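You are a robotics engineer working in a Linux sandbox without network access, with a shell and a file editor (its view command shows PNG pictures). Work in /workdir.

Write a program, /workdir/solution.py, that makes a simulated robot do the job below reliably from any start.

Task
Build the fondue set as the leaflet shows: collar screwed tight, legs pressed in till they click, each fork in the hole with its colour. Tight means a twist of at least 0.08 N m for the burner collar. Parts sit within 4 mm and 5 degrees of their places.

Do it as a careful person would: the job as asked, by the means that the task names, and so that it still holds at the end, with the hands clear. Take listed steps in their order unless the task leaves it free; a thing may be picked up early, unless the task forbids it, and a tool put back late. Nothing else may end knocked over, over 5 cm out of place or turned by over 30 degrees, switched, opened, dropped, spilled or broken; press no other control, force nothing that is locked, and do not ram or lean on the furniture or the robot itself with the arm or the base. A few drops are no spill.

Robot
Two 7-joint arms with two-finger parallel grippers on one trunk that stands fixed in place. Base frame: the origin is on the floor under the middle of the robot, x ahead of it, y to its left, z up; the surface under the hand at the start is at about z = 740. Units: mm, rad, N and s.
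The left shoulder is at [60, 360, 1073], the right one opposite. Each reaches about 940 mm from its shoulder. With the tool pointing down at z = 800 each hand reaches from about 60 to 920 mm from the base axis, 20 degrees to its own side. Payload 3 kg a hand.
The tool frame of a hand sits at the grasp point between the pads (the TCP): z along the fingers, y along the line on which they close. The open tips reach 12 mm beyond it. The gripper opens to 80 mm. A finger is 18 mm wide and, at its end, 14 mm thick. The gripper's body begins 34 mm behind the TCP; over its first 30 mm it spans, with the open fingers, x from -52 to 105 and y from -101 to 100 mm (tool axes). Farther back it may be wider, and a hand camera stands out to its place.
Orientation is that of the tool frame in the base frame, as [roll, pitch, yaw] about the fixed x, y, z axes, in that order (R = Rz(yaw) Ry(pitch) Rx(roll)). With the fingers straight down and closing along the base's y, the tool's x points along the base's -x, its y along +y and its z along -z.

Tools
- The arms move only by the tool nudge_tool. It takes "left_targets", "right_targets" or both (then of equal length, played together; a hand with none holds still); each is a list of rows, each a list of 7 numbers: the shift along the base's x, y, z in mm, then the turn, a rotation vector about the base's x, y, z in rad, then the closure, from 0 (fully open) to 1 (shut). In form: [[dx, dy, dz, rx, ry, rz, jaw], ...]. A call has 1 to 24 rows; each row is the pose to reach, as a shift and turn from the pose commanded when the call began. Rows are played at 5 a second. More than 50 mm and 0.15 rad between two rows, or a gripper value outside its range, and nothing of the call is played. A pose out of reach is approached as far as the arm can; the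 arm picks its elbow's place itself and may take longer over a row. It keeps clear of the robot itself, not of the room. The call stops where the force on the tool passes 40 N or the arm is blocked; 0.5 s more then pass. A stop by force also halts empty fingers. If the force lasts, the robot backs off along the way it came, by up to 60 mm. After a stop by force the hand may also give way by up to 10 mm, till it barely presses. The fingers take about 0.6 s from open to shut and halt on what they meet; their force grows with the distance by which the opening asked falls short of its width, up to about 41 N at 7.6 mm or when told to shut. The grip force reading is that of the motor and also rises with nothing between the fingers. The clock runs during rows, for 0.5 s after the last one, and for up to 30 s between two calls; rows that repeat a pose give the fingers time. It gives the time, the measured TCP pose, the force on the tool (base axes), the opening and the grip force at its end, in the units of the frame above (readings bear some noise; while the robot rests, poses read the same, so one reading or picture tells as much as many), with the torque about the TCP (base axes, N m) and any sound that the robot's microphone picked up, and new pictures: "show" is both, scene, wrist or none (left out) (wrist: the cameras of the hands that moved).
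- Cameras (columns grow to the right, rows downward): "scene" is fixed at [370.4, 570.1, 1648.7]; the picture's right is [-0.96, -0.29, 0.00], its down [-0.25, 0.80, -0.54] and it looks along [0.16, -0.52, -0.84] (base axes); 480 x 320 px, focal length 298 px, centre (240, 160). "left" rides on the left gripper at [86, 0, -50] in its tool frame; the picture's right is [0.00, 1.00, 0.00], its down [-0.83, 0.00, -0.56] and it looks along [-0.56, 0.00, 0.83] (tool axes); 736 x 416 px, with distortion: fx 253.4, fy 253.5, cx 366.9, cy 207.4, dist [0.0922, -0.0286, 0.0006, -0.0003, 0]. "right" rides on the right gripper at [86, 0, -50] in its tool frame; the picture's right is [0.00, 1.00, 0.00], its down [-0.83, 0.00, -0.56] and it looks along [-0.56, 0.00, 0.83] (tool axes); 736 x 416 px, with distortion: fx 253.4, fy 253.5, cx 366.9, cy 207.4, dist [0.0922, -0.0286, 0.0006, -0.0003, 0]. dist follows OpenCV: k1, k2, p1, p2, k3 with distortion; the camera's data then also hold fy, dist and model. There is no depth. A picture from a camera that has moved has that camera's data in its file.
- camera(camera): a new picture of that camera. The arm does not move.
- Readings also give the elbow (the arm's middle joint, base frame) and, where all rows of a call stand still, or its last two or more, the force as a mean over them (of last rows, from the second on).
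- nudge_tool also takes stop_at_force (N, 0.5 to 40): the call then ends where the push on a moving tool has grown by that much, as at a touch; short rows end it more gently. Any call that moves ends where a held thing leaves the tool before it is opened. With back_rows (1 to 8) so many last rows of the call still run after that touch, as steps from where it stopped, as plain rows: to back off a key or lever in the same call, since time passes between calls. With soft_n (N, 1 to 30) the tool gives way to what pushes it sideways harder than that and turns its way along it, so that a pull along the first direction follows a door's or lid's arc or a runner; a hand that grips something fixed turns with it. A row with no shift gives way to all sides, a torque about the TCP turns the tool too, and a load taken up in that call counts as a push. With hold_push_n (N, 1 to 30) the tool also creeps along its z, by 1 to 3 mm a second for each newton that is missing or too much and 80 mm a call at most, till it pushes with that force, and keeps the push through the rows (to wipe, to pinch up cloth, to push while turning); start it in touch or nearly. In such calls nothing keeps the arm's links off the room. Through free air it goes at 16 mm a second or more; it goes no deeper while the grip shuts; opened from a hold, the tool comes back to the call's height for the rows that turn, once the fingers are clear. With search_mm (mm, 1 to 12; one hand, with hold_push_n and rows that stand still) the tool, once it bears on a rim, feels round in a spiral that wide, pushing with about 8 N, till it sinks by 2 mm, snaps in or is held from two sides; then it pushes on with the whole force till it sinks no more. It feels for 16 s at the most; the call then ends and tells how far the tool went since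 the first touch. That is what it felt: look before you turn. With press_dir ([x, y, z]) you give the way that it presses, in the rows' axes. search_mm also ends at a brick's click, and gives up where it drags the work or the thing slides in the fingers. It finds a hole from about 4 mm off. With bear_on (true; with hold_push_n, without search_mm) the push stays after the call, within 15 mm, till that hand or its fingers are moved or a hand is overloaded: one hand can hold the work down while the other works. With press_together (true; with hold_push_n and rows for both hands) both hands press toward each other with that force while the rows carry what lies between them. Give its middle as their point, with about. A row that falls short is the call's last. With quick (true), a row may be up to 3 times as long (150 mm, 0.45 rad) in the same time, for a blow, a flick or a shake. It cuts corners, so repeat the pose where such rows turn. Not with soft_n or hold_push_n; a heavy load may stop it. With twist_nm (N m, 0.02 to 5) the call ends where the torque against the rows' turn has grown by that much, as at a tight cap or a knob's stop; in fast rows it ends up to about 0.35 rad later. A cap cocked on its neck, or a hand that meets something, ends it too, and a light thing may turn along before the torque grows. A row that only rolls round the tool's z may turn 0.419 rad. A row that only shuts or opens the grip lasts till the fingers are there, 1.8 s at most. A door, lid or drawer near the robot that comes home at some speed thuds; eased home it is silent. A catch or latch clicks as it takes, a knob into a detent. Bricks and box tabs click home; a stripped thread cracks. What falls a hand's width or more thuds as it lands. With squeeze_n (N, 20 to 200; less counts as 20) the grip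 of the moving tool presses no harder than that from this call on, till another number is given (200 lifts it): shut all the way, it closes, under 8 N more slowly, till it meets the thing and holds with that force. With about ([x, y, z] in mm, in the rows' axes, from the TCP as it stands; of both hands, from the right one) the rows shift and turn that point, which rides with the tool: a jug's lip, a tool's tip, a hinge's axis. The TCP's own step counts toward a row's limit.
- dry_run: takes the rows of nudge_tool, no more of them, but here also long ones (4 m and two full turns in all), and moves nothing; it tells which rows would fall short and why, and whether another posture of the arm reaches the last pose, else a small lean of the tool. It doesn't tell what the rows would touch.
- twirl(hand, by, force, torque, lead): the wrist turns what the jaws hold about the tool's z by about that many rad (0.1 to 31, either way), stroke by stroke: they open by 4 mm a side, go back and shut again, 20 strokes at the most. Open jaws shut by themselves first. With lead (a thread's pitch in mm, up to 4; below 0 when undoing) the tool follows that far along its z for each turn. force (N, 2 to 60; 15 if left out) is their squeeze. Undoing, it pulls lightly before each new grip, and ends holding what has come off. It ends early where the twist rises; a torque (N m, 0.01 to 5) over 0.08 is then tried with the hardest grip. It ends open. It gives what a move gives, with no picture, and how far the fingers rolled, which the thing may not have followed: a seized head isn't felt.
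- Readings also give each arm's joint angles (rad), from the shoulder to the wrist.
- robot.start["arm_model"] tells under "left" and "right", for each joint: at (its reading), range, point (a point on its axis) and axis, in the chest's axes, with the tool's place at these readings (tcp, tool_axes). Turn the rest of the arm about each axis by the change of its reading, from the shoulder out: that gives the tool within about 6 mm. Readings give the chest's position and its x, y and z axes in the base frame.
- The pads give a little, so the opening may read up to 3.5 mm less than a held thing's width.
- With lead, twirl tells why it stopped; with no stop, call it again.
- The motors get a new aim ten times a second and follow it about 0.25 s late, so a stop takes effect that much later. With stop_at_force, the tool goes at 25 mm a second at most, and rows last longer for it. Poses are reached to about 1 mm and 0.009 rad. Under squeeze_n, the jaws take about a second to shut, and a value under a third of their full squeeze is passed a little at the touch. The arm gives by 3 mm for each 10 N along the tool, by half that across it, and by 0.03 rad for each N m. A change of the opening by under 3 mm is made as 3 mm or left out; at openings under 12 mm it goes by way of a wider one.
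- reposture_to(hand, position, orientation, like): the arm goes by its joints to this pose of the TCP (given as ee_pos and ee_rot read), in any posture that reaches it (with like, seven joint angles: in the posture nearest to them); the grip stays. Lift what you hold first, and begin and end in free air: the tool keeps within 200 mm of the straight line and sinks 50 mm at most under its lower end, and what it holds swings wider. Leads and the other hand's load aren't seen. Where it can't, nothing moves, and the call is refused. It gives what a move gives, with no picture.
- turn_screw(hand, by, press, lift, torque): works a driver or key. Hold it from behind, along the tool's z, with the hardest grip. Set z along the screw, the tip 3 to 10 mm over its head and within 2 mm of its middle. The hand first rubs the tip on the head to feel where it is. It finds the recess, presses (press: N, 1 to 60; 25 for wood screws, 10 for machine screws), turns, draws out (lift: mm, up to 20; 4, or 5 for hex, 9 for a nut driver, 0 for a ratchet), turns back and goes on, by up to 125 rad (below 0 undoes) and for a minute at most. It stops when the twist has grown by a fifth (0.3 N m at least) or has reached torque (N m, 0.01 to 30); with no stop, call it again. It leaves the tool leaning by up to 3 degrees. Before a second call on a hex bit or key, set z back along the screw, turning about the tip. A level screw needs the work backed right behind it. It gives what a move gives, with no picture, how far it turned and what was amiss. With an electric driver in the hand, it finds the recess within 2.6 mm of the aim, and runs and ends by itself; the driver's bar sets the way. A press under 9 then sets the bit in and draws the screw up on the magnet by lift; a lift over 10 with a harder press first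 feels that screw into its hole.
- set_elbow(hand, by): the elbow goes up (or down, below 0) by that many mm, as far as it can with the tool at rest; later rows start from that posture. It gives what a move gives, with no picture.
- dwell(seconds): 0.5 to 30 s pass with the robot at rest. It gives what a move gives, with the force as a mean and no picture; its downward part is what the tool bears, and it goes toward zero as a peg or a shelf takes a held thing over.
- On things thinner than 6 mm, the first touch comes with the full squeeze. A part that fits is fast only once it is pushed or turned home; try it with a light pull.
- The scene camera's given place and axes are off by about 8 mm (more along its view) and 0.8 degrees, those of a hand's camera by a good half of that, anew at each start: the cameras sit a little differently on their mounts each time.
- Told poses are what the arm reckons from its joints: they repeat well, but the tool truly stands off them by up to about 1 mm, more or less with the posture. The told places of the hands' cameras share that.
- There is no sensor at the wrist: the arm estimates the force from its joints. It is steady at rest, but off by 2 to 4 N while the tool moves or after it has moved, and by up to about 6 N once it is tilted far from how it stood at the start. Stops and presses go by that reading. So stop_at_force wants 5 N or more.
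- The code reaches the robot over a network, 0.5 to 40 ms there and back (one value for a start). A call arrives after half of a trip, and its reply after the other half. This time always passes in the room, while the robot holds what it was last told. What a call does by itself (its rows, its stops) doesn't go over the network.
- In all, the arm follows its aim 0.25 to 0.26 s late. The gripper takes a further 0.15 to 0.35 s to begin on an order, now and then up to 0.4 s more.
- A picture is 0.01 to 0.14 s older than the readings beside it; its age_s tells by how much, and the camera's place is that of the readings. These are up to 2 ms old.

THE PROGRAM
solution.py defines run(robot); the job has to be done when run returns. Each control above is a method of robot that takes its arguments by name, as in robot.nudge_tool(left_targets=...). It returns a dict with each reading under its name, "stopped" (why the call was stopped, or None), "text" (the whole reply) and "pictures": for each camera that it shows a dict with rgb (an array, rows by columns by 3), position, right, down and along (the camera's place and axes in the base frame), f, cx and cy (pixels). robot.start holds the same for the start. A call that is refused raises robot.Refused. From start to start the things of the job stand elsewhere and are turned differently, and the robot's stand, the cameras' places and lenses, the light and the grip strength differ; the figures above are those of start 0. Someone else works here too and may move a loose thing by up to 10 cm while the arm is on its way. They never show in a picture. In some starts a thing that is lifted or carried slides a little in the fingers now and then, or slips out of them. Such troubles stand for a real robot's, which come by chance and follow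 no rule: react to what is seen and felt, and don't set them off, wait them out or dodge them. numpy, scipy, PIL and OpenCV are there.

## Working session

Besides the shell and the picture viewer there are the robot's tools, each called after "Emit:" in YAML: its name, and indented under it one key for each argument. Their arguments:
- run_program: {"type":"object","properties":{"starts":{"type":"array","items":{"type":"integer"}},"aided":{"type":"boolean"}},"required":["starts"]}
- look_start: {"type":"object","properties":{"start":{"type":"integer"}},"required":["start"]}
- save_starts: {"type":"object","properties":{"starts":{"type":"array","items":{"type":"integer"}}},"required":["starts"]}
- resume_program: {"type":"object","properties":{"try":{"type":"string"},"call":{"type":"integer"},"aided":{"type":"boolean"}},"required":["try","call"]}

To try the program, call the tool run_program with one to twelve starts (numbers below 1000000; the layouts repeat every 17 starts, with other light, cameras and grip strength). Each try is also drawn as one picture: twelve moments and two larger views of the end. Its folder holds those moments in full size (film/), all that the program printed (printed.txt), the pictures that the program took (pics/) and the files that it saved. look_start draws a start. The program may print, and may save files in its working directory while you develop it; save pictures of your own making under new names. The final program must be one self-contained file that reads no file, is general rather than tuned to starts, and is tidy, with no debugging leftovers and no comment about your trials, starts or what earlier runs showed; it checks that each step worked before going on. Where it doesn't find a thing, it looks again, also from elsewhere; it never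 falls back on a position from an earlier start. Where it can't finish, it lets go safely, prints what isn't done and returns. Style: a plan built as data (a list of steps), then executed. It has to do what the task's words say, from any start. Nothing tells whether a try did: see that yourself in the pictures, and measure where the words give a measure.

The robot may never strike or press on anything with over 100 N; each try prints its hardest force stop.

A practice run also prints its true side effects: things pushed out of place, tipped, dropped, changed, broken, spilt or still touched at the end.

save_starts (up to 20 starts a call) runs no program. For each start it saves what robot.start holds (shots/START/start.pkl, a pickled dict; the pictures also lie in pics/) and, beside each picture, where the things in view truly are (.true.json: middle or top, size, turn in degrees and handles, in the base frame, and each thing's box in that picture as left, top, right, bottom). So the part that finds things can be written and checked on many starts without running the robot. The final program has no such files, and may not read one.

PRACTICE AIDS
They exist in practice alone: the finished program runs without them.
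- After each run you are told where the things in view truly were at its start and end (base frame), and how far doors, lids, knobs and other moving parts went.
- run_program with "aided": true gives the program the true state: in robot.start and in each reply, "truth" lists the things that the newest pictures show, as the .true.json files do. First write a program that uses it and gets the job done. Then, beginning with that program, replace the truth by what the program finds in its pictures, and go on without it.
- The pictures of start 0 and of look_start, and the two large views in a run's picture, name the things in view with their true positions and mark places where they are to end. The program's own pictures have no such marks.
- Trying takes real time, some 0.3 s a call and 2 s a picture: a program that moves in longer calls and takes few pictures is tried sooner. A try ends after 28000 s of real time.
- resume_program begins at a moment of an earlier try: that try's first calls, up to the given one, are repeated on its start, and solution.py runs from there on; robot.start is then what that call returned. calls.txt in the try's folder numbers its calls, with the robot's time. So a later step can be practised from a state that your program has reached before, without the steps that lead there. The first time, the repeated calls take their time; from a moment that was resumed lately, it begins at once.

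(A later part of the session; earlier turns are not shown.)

```bash
cd /workdir; ls; ls dev src; wc -l src/*.py; cat src/00_head.py src/10_parts.py
```

```text
__pycache__
dev
pics
runs
shots
solution.py
src
start0
tmp
dev:
base0.py
build.sh
cal0.pkl
cals.pkl
cam0.py
e1.py
e2.py
e3.py
e4.py
e5.py
ed.py
fake.py
from.py
hook.py
lib.py
m1.py
m2.py
m3.py
m4.py
m5.py
meas.py
pos.pkl
replay.py
resume.sh
show.sh
t1.py
t10.py
t11.py
t12.py
t13.py
t14.py
t15.py
t16.py
t17.py
t18.py
t19.py
t2.py
t20.py
t21.py
t22.py
t23.py
t24.py
t25.py
t26.py
t27.py
t3.py
t4.py
t5.py
t6.py
t7.py
t8.py
t9.py
tl.py
v1.py
v2.py
v3.py
x1.py
x2.py
x3.py

src:
00_head.py
10_parts.py
20_vision.py
30_arm.py
40_scene.py
50_grips.py
60_skills.py
70_job.py
  114 src/00_head.py
  184 src/10_parts.py
  341 src/20_vision.py
  205 src/30_arm.py
  292 src/40_scene.py
  166 src/50_grips.py
  185 src/60_skills.py
  269 src/70_job.py
 1756 total
"""Builds the fondue set in the order of its leaflet.

The hand cameras are calibrated on the board, every part is found by matching a model of its edges
and colours, and PLAN (at the end of the file) is then worked off step by step.
Lengths are in mm, angles in rad, forces in N. A pose is a 4 x 4 matrix.
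"""
from contextlib import contextmanager, suppress
from dataclasses import dataclass, field, replace
from functools import cached_property
from itertools import product

import cv2
import numpy as np
from scipy.spatial import cKDTree
from scipy.spatial.transform import Rotation

X, Y, Z = np.eye(3)


class Trouble(Exception):
    """An action did not come out as it should."""


class Refusal(Trouble):
    """Something could not be done, but nothing has come to harm."""


# ------------------------------------------------------------------------------------------ geometry

def shift(x=0.0, y=0.0, z=0.0):
    """Translation; the arguments may be arrays, which gives a stack of poses."""
    offset = np.stack(np.broadcast_arrays(x, y, z), -1)
    pose = np.tile(np.eye(4), offset.shape[:-1] + (1, 1))
    pose[..., :3, 3] = offset
    return pose


def turn(axis, angle=1.0):
    """Rotation by the vector axis * angle; an array of angles gives a stack of poses."""
    vector = np.asarray(angle, float)[..., None] * np.asarray(axis, float)
    pose = np.tile(np.eye(4), vector.shape[:-1] + (1, 1))
    pose[..., :3, :3] = Rotation.from_rotvec(vector.reshape(-1, 3)).as_matrix().reshape(vector.shape + (3,))
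    return pose


def inverse(pose):
    return np.linalg.inv(pose)


def apply(pose, points):
    return rotate(pose, points) + pose[..., None, :3, 3]


def rotate(pose, vectors):
    return np.asarray(vectors) @ np.swapaxes(pose[..., :3, :3], -1, -2)


def spot(pose):
    return pose[..., :3, 3]


def length(vectors):
    return np.linalg.norm(vectors, axis=-1)


def unit(vectors):
    return vectors / np.maximum(length(vectors), 1e-9)[..., None]


def turn_between(start, end):
    """Rotation vector, in base axes, that takes one orientation to the other."""
    return Rotation.from_matrix(end[..., :3, :3] @ np.swapaxes(start[..., :3, :3], -1, -2)).as_rotvec()


def heading(pose):
    """The turn about the vertical that is left of a pose once its lean is taken out."""
    return np.arctan2(pose[..., 1, 0] - pose[..., 0, 1], pose[..., 0, 0] + pose[..., 1, 1])


def lean(pose):
    return np.arccos(np.clip(pose[..., 2, 2], -1, 1))


def raised(pose, height):
    return shift(z=height) @ pose


def swung(pose, rotation, pivot):
    """The pose turned about a point by a rotation vector in base axes."""
    return shift(*pivot) @ turn(rotation) @ shift(*-pivot) @ pose


def spread_over(start, end, gap):
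    return np.linspace(start, end, max(2, int(np.ceil(np.max(length(np.atleast_1d(np.subtract(end, start)))) / gap)) + 1))


def box_skin(low, high, gap=5.0):
    """Points on the surface of a box."""
    grid = np.stack(np.meshgrid(*(spread_over(a, b, gap) for a, b in zip(low, high))), -1).reshape(-1, 3)
    return grid[(np.isclose(grid, low) | np.isclose(grid, high)).any(1)]


def hoop(radius, z, count, x=0.0, y=0.0, first=0.0):
    angle = first + np.arange(count) * 2 * np.pi / count
    return np.c_[x + radius * np.cos(angle), y + radius * np.sin(angle), np.full(count, float(z))]


def lathe_skin(*profile, gap=5.0):
    """Points on the surface that a profile of (radius, z) corners sweeps about the z axis."""
    outline = np.concatenate([spread_over(a, b, gap) for a, b in zip(profile, profile[1:])])
    return np.concatenate([hoop(r, z, int(2 * np.pi * r / gap) + 1) for r, z in outline])


DOWN = turn(Y, np.pi)


# --------------------------------------------------------------------------------------------- parts

WIRE = 2


def edge_rows(points, tangents, facing, limb, tone):
    """Edge points: place, direction, the way the face looks, a rod's radius, and which side is brighter.

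    Seen from the camera, tone +1 means brighter on the right of the direction (outside a circle or rod),
    0 means either way, and WIRE stands for a rod so thin that it shows as a line.
    """
    count = len(points)
    return np.c_[points, np.broadcast_to(tangents, (count, 3)), np.broadcast_to(facing, (count, 3)),
                 np.full(count, float(limb)), np.full(count, float(tone))]


def circle(radius, z, x=0.0, y=0.0, tone=0, half=0, count=0):
    """A level circle seen from above, or only its near (half=1) or far (half=-1) half."""
    radial = hoop(1, 0, count or int(np.clip(radius * 1.5, 8, 48)))
    return edge_rows(radial * radius + (x, y, z), np.cross(Z, radial), half * radial if half else Z, 0, tone)


def line(start, end, tone=0, facing=Z, limb=0.0, gap=5.0):
    marks = spread_over(np.array(start, float), end, gap)
    return edge_rows((marks[1:] + marks[:-1]) / 2, unit(marks[-1] - marks[0]), facing, limb, tone)


def rod(start, end, radius, tone=0, gap=5.0):
    """The two outlines of a cylinder, wherever they lie for the camera."""
    return np.r_[line(start, end, tone, 0, radius, gap), line(end, start, tone, 0, radius, gap)]


def post(radius, low, high, x=0.0, y=0.0, tone=0, gap=5.0):
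    return rod((x, y, low), (x, y, high), radius, tone, gap)


def frame(x0, x1, y0, y1, z, tone=0, gap=8.0):
    corners = [(x0, y0, z), (x1, y0, z), (x1, y1, z), (x0, y1, z)]
    return np.concatenate([line(a, b, tone, gap=gap) for a, b in zip(corners, corners[1:] + corners[:1])])


def flanks(x, y, low, high, count=8):
    """The upright and lower edges of the four sides of a block."""
    corners, up = np.array([(-x, -y, low), (x, -y, low), (x, y, low), (-x, y, low)]), (high - low) * Z
    return np.concatenate([line(p, q, facing=unit(np.cross(b - a, Z)), gap=np.clip(length(q - p) / count, 5, 10))
                           for a, b in zip(corners, np.roll(corners, -1, 0)) for p, q in ((a, b), (a, a + up), (b, b + up))])


@dataclass(eq=False)
class Kind:
    """What a part looks like and how much room it takes, in its own frame."""
    name: str
    skin: np.ndarray
    outlines: list = ()
    swatches: list = ()             # (colour, points); a part without a hub is searched for by the first point
    rests: list = (np.eye(4),)      # its poses when it lies on a top at z = 0, the usual one first
    folds: int = 1                  # it looks the same so many times in a turn; 0 if it is round
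    swing: float = np.pi            # how far it may be turned either way
    hub: int = 0                    # so many of its first outlines are round about z; it is searched for by those

    @cached_property
    def edges(self):
        return np.concatenate(self.outlines).astype(np.float32)

    @cached_property
    def middle(self):
        return (self.skin.min(0) + self.skin.max(0)) / 2

    @cached_property
    def radius(self):
        return length(self.skin - self.middle).max()


TABLE_LEVEL = 740.0
BOARD_TOP = 25.5
RECESS_DEPTH = 12.0
SOCKETS = [(x, y) for x in (45.3, -45.3) for y in (45.3, -45.3)]
BOWL_RECESSES = [(x, -135.0) for x in (66.0, 0.0, -66.0)]
PINS = [(-58, 10.5), (-58, -10.5), (-88, 145), (88, 145)]
RAIL_HOLES = dict(zip(("red", "yellow", "green", "blue", "white", "purple"), np.arange(-65.0, 66, 26)))
LYING = turn(Y, -np.pi / 2)

BOARD = Kind(
    "board",
    np.concatenate([box_skin((-105, -175, -BOARD_TOP), (105, 175, 0))]
                   + [lathe_skin((3, 0), (3, 16)) + (x, y, 0) for x, y in PINS]),
    [circle(27.2, 0, tone=1), frame(-105, 105, -175, 175, 0, gap=10), flanks(105, 175, -22.2, 0),
     np.concatenate([circle(25.2, 0, x, y, tone=1) for x, y in BOWL_RECESSES]),
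     np.concatenate([circle(7.85, 0, x, y, tone=1) for x, y in SOCKETS]),
     np.concatenate([circle(4.0, 0, x, y, tone=1) for x, y in SOCKETS])],
    [("wood", [(x, y, 0) for y in (-165, 165, 0) for x in (-92, 92)]),
     ("table", [(x, y, -BOARD_TOP) for x, y in ((0, 205), (0, -205), (140, 100), (140, -100), (-130, 100), (-130, -100))])],
    [shift(z=BOARD_TOP)], hub=1)

BURNER = Kind(
    "burner bowl",
    np.concatenate([lathe_skin((0, 0), (26.4, 0), (26.4, 26)), box_skin((-62, -6, 13), (-26, 6, 16)),
                    box_skin((-85, -6.5, 13), (-62, 6.5, 26))]),
    [circle(26.3, 25.9), circle(23.4, 26, tone=1), post(26.3, 4, 24),
     line((-60, -6, 15.7), (-29, -6, 15.7), gap=4), line((-29, 6, 15.7), (-60, 6, 15.7), gap=4),
     rod((-83, 0, 20), (-64, 0, 20), 6.9, tone=1, gap=3)],
    [("black", [(-73, 0, 24), (-79, 0, 24), (-67, 0, 24)]), ("light", [(-73, 22, 10), (-73, -22, 10), (-104, 0, 10)])], hub=2)

CUP = Kind(
    "fuel cup", lathe_skin((0, 0), (22, 0), (22, 33), (0, 33)),
    [circle(22, 33), circle(20.2, 33, tone=1), post(22, 4, 31)],
    [("blue", np.r_[[(0, 0, 33)], hoop(15, 33, 6)])], folds=0)

COLLAR = Kind(
    "burner collar", lathe_skin((30, 0), (30, 25), (12.5, 25)),
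    [circle(29.3, 24.9), circle(12.8, 25, tone=1), post(29.7, 3, 12), post(29.4, 20, 24, gap=2),
     np.concatenate([circle(2.3, 25, x, y, tone=1)[::2] for x, y, _ in hoop(20.7, 0, 12)])],
    [("dim", [(0, 0, 25)]), ("light", hoop(16, 25, 4))], folds=12)

SNUFFER = Kind(
    "snuffer", lathe_skin((0, 0), (11, 0), (11, 6), (17.4, 6), (17.4, 9), (8.2, 9), (8.2, 26), (0, 26)),
    [circle(17.4, 8.9), circle(16.9, 5.9, half=1), post(8, 10, 23, tone=1, gap=2.5), circle(7.2, 8.9, tone=1, half=1),
     circle(7.8, 25.4, tone=1, half=-1)],
    [("black", np.r_[[(0, 0, 22)], hoop(4, 24, 3)]), ("light", hoop(28, 5, 6))], folds=0)

LEG = Kind(
    "stand leg", lathe_skin((0, 0), (3, 0), (3, 10), (6.2, 10), (6.2, 95), (3, 95), (3, 107), (0, 107)),
    [post(6.2, 12, 93, tone=1), circle(6.0, 10, tone=1, half=1, count=18), circle(6.2, 95, tone=1, half=-1, count=18), post(3, 97, 106, gap=2)],
    [("black", [(0, 0, z) for z in (52, 20, 36, 68, 84)])],
    [shift(z=7), shift(z=6.2) @ LYING], folds=0)

RING = Kind(
    "pot ring",
    np.concatenate([lathe_skin((45, 0), (76, 0), (76, 9), (45, 9), (45, 0))]
                   + [apply(turn(Z, k * np.pi / 2), box_skin((58, -6, 9), (66, 6, 17))) for k in range(4)]),
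    [circle(75.7, 9, tone=1, half=-1), circle(75.6, 0, tone=1, half=1), circle(45.4, 8.7, tone=-1, half=1), circle(45, 0.8, tone=-1, half=-1),
     np.concatenate([circle(3.6, 9, x, y, tone=1) for x, y in SOCKETS])],
    [("black", hoop(60, 9, 8)), ("light", np.r_[hoop(25, 0, 3), hoop(95, 0, 4)])], folds=4, hub=4)

POT = Kind(
    "cheese pot",
    np.concatenate([lathe_skin((0, 0), (54, 0), (67, 25), (72, 71.5)),
                    apply(shift(72, 0, 55) @ turn(Y, 1.41), lathe_skin((10, 0), (10, 80), (0, 80)))]),
    [circle(71.8, 70.9, half=-1), circle(68.6, 71.4, tone=-1), post(70.9, 56, 68, gap=3), rod((84, 0, 57), (147, 0, 67.4), 10.4, tone=1, gap=4)],
    [("black", [(x, 0, 43 + x / 6) for x in (115, 95, 138)]), ("light", np.r_[[(115, 26, 60), (115, -26, 60)], hoop(40, 70, 5)])], hub=2)

BOWL = Kind(
    "pickle bowl", lathe_skin((0, 0), (24, 0), (24, 12), (28, 24), (28, 42)),
    [circle(27.7, 41.3, half=-1), circle(24.9, 42, tone=1), circle(23.7, 0.7, half=1), post(27.4, 24, 40, gap=3), post(23.8, 2, 11, gap=3)],
    [("beige", np.r_[[(0, 0, 42)], hoop(14, 42, 5)])], folds=0)

RAIL = Kind(
    "fork rail", box_skin((-100, -22, 0), (100, 22, 45)),
    [frame(-100, 100, -22, 22, 45),
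     np.concatenate([circle(6.0, 45, x, y) for x in RAIL_HOLES.values() for y in (-13.5, 13.5)]),
     np.concatenate([circle(3.8, 45, x, tone=1) for x in RAIL_HOLES.values()]),
     circle(3.3, 45, -88, tone=1), circle(5.3, 45, 88, tone=1), flanks(100, 22, 0, 45)],
    [(colour, [(x, -13.5, 45), (x, 13.5, 45)]) for colour, x in RAIL_HOLES.items()])


def fork(colour):
    swatches = [(colour, [(0, 0, z) for z in (200, 191, 209)]), ("black", [(0, 0, z) for z in (152, 128, 178)])]
    return Kind(
        colour + " fork", lathe_skin((3.5, 0), (3.5, 25), (1.5, 30), (1.5, 120), (6.5, 122), (6.5, 215), (0, 215)),
        [post(6.0, 128, 183, tone=1), post(6.15, 187, 213), circle(6.2, 185.1, half=1, count=14), circle(5.4, 214.6, half=-1, count=16),
         line((0, 0, 24), (0, 0, 116), WIRE, 0, gap=3.5), *(line((0, y, 2), (0, y, 18), WIRE, 0) for y in (-2.5, 2.5))],
        swatches[::-1] if colour == "white" else swatches, [shift(z=20) @ LYING, shift(z=6.5) @ LYING], folds=0)


FORKS = {colour: fork(colour) for colour in RAIL_HOLES}

LEAFLET = Kind(
    "leaflet", box_skin((0, -216, -3), (306, 216, 0), gap=7),
    [frame(0, 306, -216, 216, 0, gap=14), frame(13, 72, -178, -80, 0, tone=1, gap=6)],
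    [("wood", [(x, y, 0) for x in (20, 64) for y in (-105, -150)]), ("white", [(42, y, 0) for y in (-195, -62, 100)])],
    [turn(Y, -np.pi / 3)], swing=0.4)

BLOCK_HOLES = [shift(x, 0, 7) for x in (-54, -18, 18, 54)]
LEG_BLOCK = Kind(
    "leg block", box_skin((-72, -22, 0), (72, 22, 17)),
    [frame(-72, 72, -22, 22, 17)] + [LEG.edges + np.r_[spot(hole), np.zeros(8)] for hole in BLOCK_HOLES],
    [("black", [(x, 0, z) for z in (80, 35) for x in (-18, 54, -54, 18)]), ("wood", [(x, y, 17) for x in (-36, 36) for y in (-15, 15)])],
    swing=np.pi / 2)

FORK_IN_RACK = shift(141, 0, 20) @ LYING
FORK_RACK = Kind("fork rack", np.concatenate([box_skin((-42, -105, 0), (88, 105, 6))]
                                             + [box_skin((x, -105, 6), (x + 10, 105, 21)) for x in (-42, 78)]))
```

```bash
cd /workdir; cat src/20_vision.py
```

```text
# -------------------------------------------------------------------------------------------- vision

# Each colour is a box in (brightness, redness, yellowness), all relative to the table's white.
COLOURS = {
    "black": ((0.0, -0.12, -0.15), (0.42, 0.16, 0.22)),
    "dim": ((0.0, -0.12, -0.15), (0.6, 0.16, 0.22)),
    "light": ((0.4, -1, -1), (9, 1, 1)),
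    "table": ((0.55, -0.04, -0.04), (9, 0.04, 0.05)),
    "white": ((0.7, -0.04, -0.04), (9, 0.05, 0.08)),
    "beige": ((0.25, -0.03, 0.025), (1.1, 0.06, 0.16)),
    "wood": ((0.35, 0.06, 0.1), (1.3, 0.2, 0.28)),
    "red": ((0.15, 0.27, 0.0), (1.2, 1, 0.36)),
    "yellow": ((0.4, -0.02, 0.22), (1.3, 0.15, 0.6)),
    "green": ((0.15, -1, 0.0), (1.2, -0.06, 0.4)),
    "blue": ((0.15, -1, -1), (1.2, 0.0, -0.1)),
    "purple": ((0.15, 0.07, -1), (1.2, 0.3, -0.04)),
}
COLOUR_BLUR = np.array([0.12, 0.025, 0.025], np.float32)


def resemblance(shades, colour):
    low, high = np.array(COLOURS[colour], np.float32)
    outside = np.maximum(np.maximum(low - shades, shades - high), 0) / COLOUR_BLUR
    return np.exp(-(outside ** 2).sum(-1))


class View:
    """A picture of a hand camera, with the pose of that hand."""

    def __init__(self, picture, tool, mount, hand, robot_skin):
        self.tool, self.mount, self.hand, self.robot_skin = tool, mount, hand, robot_skin
        self.focal = np.array([picture["f"], picture.get("fy", picture["f"])], np.float32)
        self.centre = np.array([picture["cx"], picture["cy"]], np.float32)
        self.lens = [float(k) for k in picture.get("dist", np.zeros(5))]
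        self.image = cv2.GaussianBlur(np.asarray(picture["rgb"], np.float32), (0, 0), 0.7)
        self.size = np.array(self.image.shape[1::-1])
        self.veil = None
        self.slack = np.array((0.4, 0.4, 0.4, 0.001, 0.001, 0.001))       # how far the camera may be off

    @property
    def camera(self):
        return self.tool @ self.mount

    @cached_property
    def shades(self):
        bright = self.image.mean(-1)
        tint = np.ptp(self.image, axis=-1) / (bright + 1)
        pale = (bright >= np.percentile(bright, 40)) & (bright > 50)
        pale &= tint <= np.percentile(tint[pale], 25)
        red, green, blue = np.moveaxis(self.image / np.median(self.image[pale], 0), -1, 0)
        total = red + green + blue
        return np.stack([total / 3, (red - green) / (total + 0.1), ((red + green) / 2 - blue) / (total + 0.1)], -1)

    @cached_property
    def slopes(self):
        """Per pixel: the edge's direction as a doubled angle, scaled by how clear it is, and the slope of brightness."""
        dx, dy = (cv2.Sobel(self.image, cv2.CV_32F, *order) for order in ((1, 0), (0, 1)))
        xx, yy, xy = (cv2.GaussianBlur((a * b).sum(-1), (0, 0), 0.9) for a, b in ((dx, dx), (dy, dy), (dx, dy)))
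        power = xx + yy + max(8 * np.median(xx + yy), 1500)
        return np.stack([(xx - yy) / power, 2 * xy / power, dx.sum(-1), dy.sum(-1)], -1)

    def project(self, points):
        """Pixels and depths of points, and which of them lie in the picture."""
        camera = self.camera.astype(points.dtype)
        x, y, depth = np.moveaxis((points - spot(camera)) @ camera[:3, :3], -1, 0)
        x, y = np.clip(np.stack([x, y]) / np.maximum(depth, 1), -2, 2)
        k1, k2, p1, p2, k3 = self.lens
        r2 = x * x + y * y
        gain = 1 + r2 * (k1 + r2 * (k2 + r2 * k3))
        u = (x * gain + 2 * p1 * x * y + p2 * (r2 + 2 * x * x)) * self.focal[0] + self.centre[0]
        v = (y * gain + 2 * p2 * x * y + p1 * (r2 + 2 * y * y)) * self.focal[1] + self.centre[1]
        inside = (depth > 12) & (r2 < 3) & (u > 1) & (v > 1) & (u < self.size[0] - 2) & (v < self.size[1] - 2)
        return np.stack([u, v], -1), depth, inside

    def sample(self, layer, pixels):
        u, v = (np.clip(pixels[..., k] + 0.5, 0, self.size[k] - 1).astype(np.int32) for k in (0, 1))
        return layer[v, u]

    def hide_behind(self, clutter):
        """From now on, ignore what the robot and these surface points hide."""
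        pixels, depth, inside = self.project(np.r_[self.robot_skin, clutter].astype(np.float32))
        self.veil = np.full(self.image.shape[:2], 1e4, np.float32)
        bands = (12, 45, 70, 110, 180, 300, 2000)
        for near, far in zip(bands, bands[1:]):
            chosen = inside & (depth >= near) & (depth < far)
            layer = np.full_like(self.veil, 1e4)
            np.minimum.at(layer, tuple(np.rint(pixels[chosen, ::-1]).astype(int).T), depth[chosen])
            width = int(2.5 * self.focal[0] / max(near, 30)) * 2 + 1
            self.veil = np.minimum(self.veil, cv2.erode(layer, np.ones((width, width), np.uint8)))

    def sight(self, points):
        pixels, depth, inside = self.project(points)
        return pixels, inside & (depth < self.sample(self.veil, pixels) + 10)

    def trace(self, edges, poses):
        """Where edge points lie at these poses: in space, in the picture, their normals there, and if they show."""
        points, tangents = apply(poses, edges[:, :3]), rotate(poses, edges[:, 3:6])
        to_eye = spot(self.camera).astype(points.dtype) - points
        across, limb = np.cross(tangents, to_eye), edges[:, 9:10]
        ratio = np.minimum(limb / (length(across)[..., None] + 1e-3), 1)
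        across = unit(across)
        points = points + limb * (across * np.sqrt(1 - ratio ** 2) + np.cross(across, tangents) * ratio)
        pixels, seen = self.sight(points)
        along = unit(self.project(points + tangents)[0] - pixels)
        seen &= ((rotate(poses, edges[:, 6:9]) * unit(to_eye)).sum(-1) >= 0.2 * length(edges[:, 6:9])) & (ratio[..., 0] < 0.8)
        return points, pixels, np.stack([-along[..., 1], along[..., 0]], -1), seen

    def edge_support(self, edges, poses):
        """For each pose: how clearly the picture bears the visible edges out (0 to 1), and the share that is visible."""
        _, pixels, normals, seen = self.trace(edges, poses.astype(np.float32))
        cos2, sin2, dx, dy = np.moveaxis(self.sample(self.slopes, pixels), -1, 0)
        nx, ny = np.moveaxis(normals, -1, 0)
        tones = edges[:, 10] * (edges[:, 10] != WIRE)
        support = np.maximum(cos2 * (nx * nx - ny * ny) + 2 * sin2 * nx * ny, 0) * (tones * (nx * dx + ny * dy) >= 0)
        return (support * seen).sum(-1) / (seen.sum(-1) + min(5, 0.05 * len(edges))), seen.mean(-1)

    def colour_at(self, colour, points):
        """How well the colour at points agrees (0 to 1); what cannot be seen counts as fair."""
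        pixels, seen = self.sight(points)
        return np.where(seen, resemblance(self.sample(self.shades, pixels), colour), 0.6)

    def find_edges(self, pixels, normals, tones, window):
        """Offsets along the normals to the edges that are really there, and how far each can be trusted."""
        steps = np.arange(-np.ceil(window) - 3.5, np.ceil(window) + 3.6, 0.5)
        probe = pixels[:, None] + steps[:, None] * normals[:, None]
        along = normals[:, None, ::-1] * (1, -1)
        profile = sum(cv2.remap(self.image, (probe + k * along).astype(np.float32), None, cv2.INTER_CUBIC) for k in (-1, 0, 1)) / 3
        rise, middle = profile[:, 6:-4] - profile[:, 4:-6], profile[:, 5:-5]
        ridge = np.sqrt(np.maximum(((middle - profile[:, :-10]) * (middle - profile[:, 10:])).sum(-1), 0))
        strength = np.where(tones[:, None] == WIRE, ridge, length(rise) * (tones[:, None] * rise.sum(-1) >= 0))
        before, here, after, steps = strength[:, :-2], strength[:, 1:-1], strength[:, 2:], steps[6:-6]
        peaks = np.where((here >= before) & (here > after), here, 0)
        best = np.arange(len(pixels)), np.argmax(np.sqrt(peaks) * np.exp(-0.5 * (steps / window) ** 2), 1)
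        fine = 0.25 * (before - after)[best] / np.minimum((before - 2 * here + after)[best], -1e-6)
        return steps[best[1]] + np.clip(fine, -0.5, 0.5), np.clip((peaks[best] - 2) / 10, 0, 1)


def twist(amounts):
    return shift(*np.moveaxis(amounts[..., :3], -1, 0)) @ turn(amounts[..., 3:])


@dataclass
class Guess:
    """A part's supposed pose, and how far it may be off along and about the axes of a frame."""
    kind: Kind
    pose: np.ndarray
    slack: tuple
    frame: np.ndarray = None
    change: np.ndarray = field(default_factory=lambda: np.zeros(6))
    veils: dict = field(default_factory=dict)       # for each view, what hides this part

    def __post_init__(self):
        self.slack = np.array(self.slack, float)
        if self.frame is None:
            self.frame = shift(*apply(self.pose, [self.kind.middle])[0])

    def changed_by(self, change):
        return self.frame @ twist(change) @ inverse(self.frame) @ self.pose

    @property
    def best(self):
        return self.changed_by(self.change)


def resting(mm, rad):
    return mm, mm, 0.3, 0.003, 0.003, rad


def home_in(views, guess, rounds=4, count=400):
    """Tries poses all over the guess's slack, then ever closer around the best one."""
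    noise = np.random.default_rng(0).standard_normal((rounds, count, 6))
    noise[:, 0] = 0
    edges = guess.kind.edges[::1 + len(guess.kind.edges) // 160]
    for k in range(rounds):
        changes = guess.change + noise[k] * guess.slack * 0.45 ** k
        poses = guess.changed_by(changes)
        supports, shares = np.stack([view.edge_support(edges, poses) for view in views], 1)
        merit = (supports * shares).sum(0) / (shares.sum(0) + 0.05) - 0.004 * ((changes / guess.slack) ** 2).sum(1)
        guess.change = changes[np.argmax(merit)]


def adjust(views, guesses, windows=(2.5, 1.8, 1.3, 1.0), mount_slack=None):
    """Least squares on the edges, for the guesses and the cameras together.

    Each view may be a little off by itself; with mount_slack the views of a hand share one error. Returns the fitted mounts.
    """
    cameras = [view.hand if mount_slack else view for view in views]
    slots = [len(guesses) + cameras.index(camera) for camera in cameras]
    mounts = [view.mount for view in views]
    state = np.array([guess.change for guess in guesses] + [np.zeros(6)] * len(views))
    stiffness = np.concatenate([guess.slack for guess in guesses] + [mount_slack or view.slack for view in views]) ** -2.0

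    def effect(slopes, points, frame_):
        return np.c_[slopes @ frame_[:3, :3], np.cross(points - spot(frame_), slopes) @ frame_[:3, :3]]

    for window in np.repeat(windows, 2):
        normal, pull = np.diag(stiffness), -stiffness * state.ravel()
        for (view, slot), (index, guess) in product(zip(views, slots), enumerate(guesses)):
            view.veil = guess.veils.get(view, view.veil)
            *traced, seen = view.trace(guess.kind.edges, guess.best)
            points, pixels, normals = (column[seen] for column in traced)
            if not seen.any():
                continue
            zoom = np.clip(100 / length(points - spot(view.camera)), 1, 4)[:, None]
            offsets, trust = view.find_edges(pixels, normals * zoom, guess.kind.edges[seen, 10], window)
            weights = trust / (1 + (offsets / (0.35 * window)) ** 2)
            slopes = ((view.project(points[:, None] + 0.1 * np.eye(3))[0] - pixels[:, None]) * normals[:, None]).sum(-1) / 0.1 / zoom
            rows = np.zeros((len(points),) + state.shape)
            rows[:, index] = effect(slopes, points, guess.frame @ shift(*guess.change[:3]))
            rows[:, slot] = -effect(slopes, points, view.camera)
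            rows = rows.reshape(len(points), -1)
            normal += (rows.T * weights) @ rows
            pull += rows.T @ (weights * offsets)
        state = state + np.linalg.solve(normal, pull).reshape(state.shape)
        for guess, change in zip(guesses, state):
            guess.change = change
        for view, mount, slot in zip(views, mounts, slots):
            view.mount = mount @ twist(state[slot])
    fitted = [view.mount for view in views]
    for view, mount in zip(views, mounts):
        view.mount = mount
    return fitted


@contextmanager
def remounted(views, mounts):
    """Lets the views have other mounts for a while."""
    former = [view.mount for view in views]
    for view, mount in zip(views, mounts):
        view.mount = mount
    yield
    for view, mount in zip(views, former):
        view.mount = mount


def likeness(views, kind, poses, close=False):
    """How well the views agree with the part at each pose (0 to 1); near and full views count most.

    In close views, with the hand's shadow on it, colour counts for less and a glimpse of the part will do.
    """
    total = weight = seen = 0
    for view in views:
        support, share = view.edge_support(kind.edges, poses)
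        colours = [view.colour_at(colour, apply(poses, points)).mean(-1) for colour, points in kind.swatches]
        tint = 0.7 + 0.3 * np.mean(colours, 0) if close else 0.2 + 0.4 * np.mean(colours, 0) + 0.4 * np.min(colours, 0)
        worth = (share * 300 / length(spot(view.camera) - apply(poses, [kind.middle])[..., 0, :])) ** 2
        total, weight, seen = total + worth * support * tint, weight + worth, np.maximum(seen, share)
    return total / (weight + 1e-9) * np.minimum(1, seen / (0.05 if close else 0.55))


def best_apart(kind, poses, merits, count):
    """Indices of the best poses, leaving out those that lie where a better one does."""
    corners = apply(poses, kind.middle + np.outer((-0.5, 0.5), Z if kind.folds == 0 else X) * kind.radius * (kind.folds < 2))
    left, chosen = np.argsort(-merits), []
    while len(left) and len(chosen) < count:
        chosen.append(left[0])
        left = left[length(corners[left] - corners[left[0]]).max(-1) > 15]
    return chosen


def sweep(view, kind, rest, low, high, count):
    """The likeliest poses of a part that lies like rest within a rectangle, judged from one view."""
    marks = [(colour, point) for colour, points in kind.swatches for point in apply(rest, points)]
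    anchor = spot(rest) if kind.hub else marks[0][1]
    gap = 2.5 if kind.hub else max(2.5, kind.radius / 60)
    grid = np.stack(np.meshgrid(*(np.arange(a, b, gap) for a, b in zip(low, high)), anchor[2]), -1).reshape(-1, 3)
    grid = grid[length(grid - spot(view.camera)) < 520].astype(np.float32)
    if kind.hub:
        hub, grid = np.concatenate(kind.outlines[:kind.hub], dtype=np.float32), grid[view.project(grid)[2]]
        for samples, keep in ((10, 3000), (100, 100)):
            support, share = view.edge_support(hub[::1 + len(hub) // samples], shift(*(grid - anchor).T) @ rest)
            grid = grid[np.argsort(-support * np.minimum(share, 0.6))[:keep]]
    else:
        grid = grid[view.colour_at(marks[0][0], grid) > 0.65]
    swing = kind.swing / kind.folds if kind.folds else np.pi * (lean(rest) > 0.1)
    arm = length(apply(rest, kind.edges[:, :3])[:, :2] - anchor[:2]).max()
    turns = turn(Z, np.linspace(-swing, swing, int(swing * arm / gap) + 1, endpoint=False))
    places, yaws = np.divmod(np.arange(len(grid) * len(turns)), len(turns))
    flaws = np.zeros(len(places))
    for colour, point in marks:
        flaws += 1 - view.colour_at(colour, grid[places] + np.float32(rotate(turns, [point - anchor])[:, 0])[yaws])
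        keep = flaws <= max(0.8, np.median(flaws)) if len(flaws) > 15000 else slice(None)
        places, yaws, flaws = places[keep], yaws[keep], flaws[keep]
    poses = shift(*grid[places].T) @ (turns @ shift(*-anchor) @ rest)[yaws]
    on_table = ((spot(poses)[:, :2] > low) & (spot(poses)[:, :2] < high)).all(1)
    poses, colours = poses[on_table], np.maximum(1 - 1.5 * flaws[on_table] / len(marks), 0)
    if not len(poses):
        return []
    for samples, keep in ((20, 600), (160, 200)):
        support, share = view.edge_support(kind.edges[::1 + len(kind.edges) // samples], poses)
        merits = support * np.minimum(share / 0.4, 1) * colours
        order = np.argsort(-merits)[:keep]
        poses, colours, merits = poses[order], colours[order], merits[order]
    return [poses[k] for k in best_apart(kind, poses, merits, count)]


def search(views, kind, rest, low, high, count):
    """Up to count (likeness, pose) pairs for a part within a rectangle, the best first."""
    poses = np.array([pose for view in views for pose in sweep(view, kind, rest, low, high, count + 1)])
    found = []
    for k in best_apart(kind, poses, likeness(views, kind, poses), count + 3) if len(poses) else ():
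        guess = Guess(kind, poses[k], resting(3, 3 / kind.radius))
        near = [view for view in views if view.edge_support(kind.edges, poses[k])[1] > 0.15]
        if near:
            home_in(near, guess, 2, 150)
            adjust(near, [guess], windows=(2, 1.2))
            found.append(guess.best)
    if not found:
        return []
    merits = likeness(views, kind, np.array(found))
    return [(merits[k], found[k]) for k in best_apart(kind, np.array(found), merits, count)]


def table_outline(views, height):
    """The low and high corner of the table's top, from where its colour shows."""
    xs, ys = np.arange(100.0, 1300, 5), np.arange(-1100.0, 1100, 5)
    grid = np.stack(np.meshgrid(xs, ys, height, indexing="ij"), -1)[:, :, 0]
    votes = np.zeros(grid.shape[:2])
    for view in views:
        pixels, seen = view.sight(grid)
        pale = resemblance(view.sample(view.shades, pixels), "table")
        votes += seen * (pale - 0.4) / length(grid - spot(view.camera)) ** 3
    top = cv2.morphologyEx((votes > 0).astype(np.uint8), cv2.MORPH_OPEN, np.ones((7, 7), np.uint8))
    _, labels, stats, _ = cv2.connectedComponentsWithStats(top)
    top = labels == 1 + np.argmax(stats[1:, cv2.CC_STAT_AREA])
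    columns = top[:, top.any(0)]
    front, back = np.percentile(columns.argmax(0), 25), np.percentile(len(xs) - 1 - columns[::-1].argmax(0), 40)
    return np.array([xs[int(front)], ys[top.any(0)][0]]), np.array([xs[int(back)], ys[top.any(0)][-1]])


def calibrate(views, board_poses):
    """Fits the board and the cameras' mounts to all views, from each first guess. Returns (likeness, board, mounts)."""
    results = []
    for pose in board_poses:
        guess = Guess(BOARD, pose, (20, 20, 10, 0.001, 0.001, 0.1))
        mounts = adjust(views, [guess], (14, 12, 10, 8, 6, 4, 3, 2, 1.5, 1), (8, 8, 15, 0.02, 0.02, 0.02))
        with remounted(views, mounts):
            results.append((likeness(views, BOARD, guess.best), guess.best, {view.hand: view.mount for view in views}))
    return max(results, key=lambda result: result[0])
```

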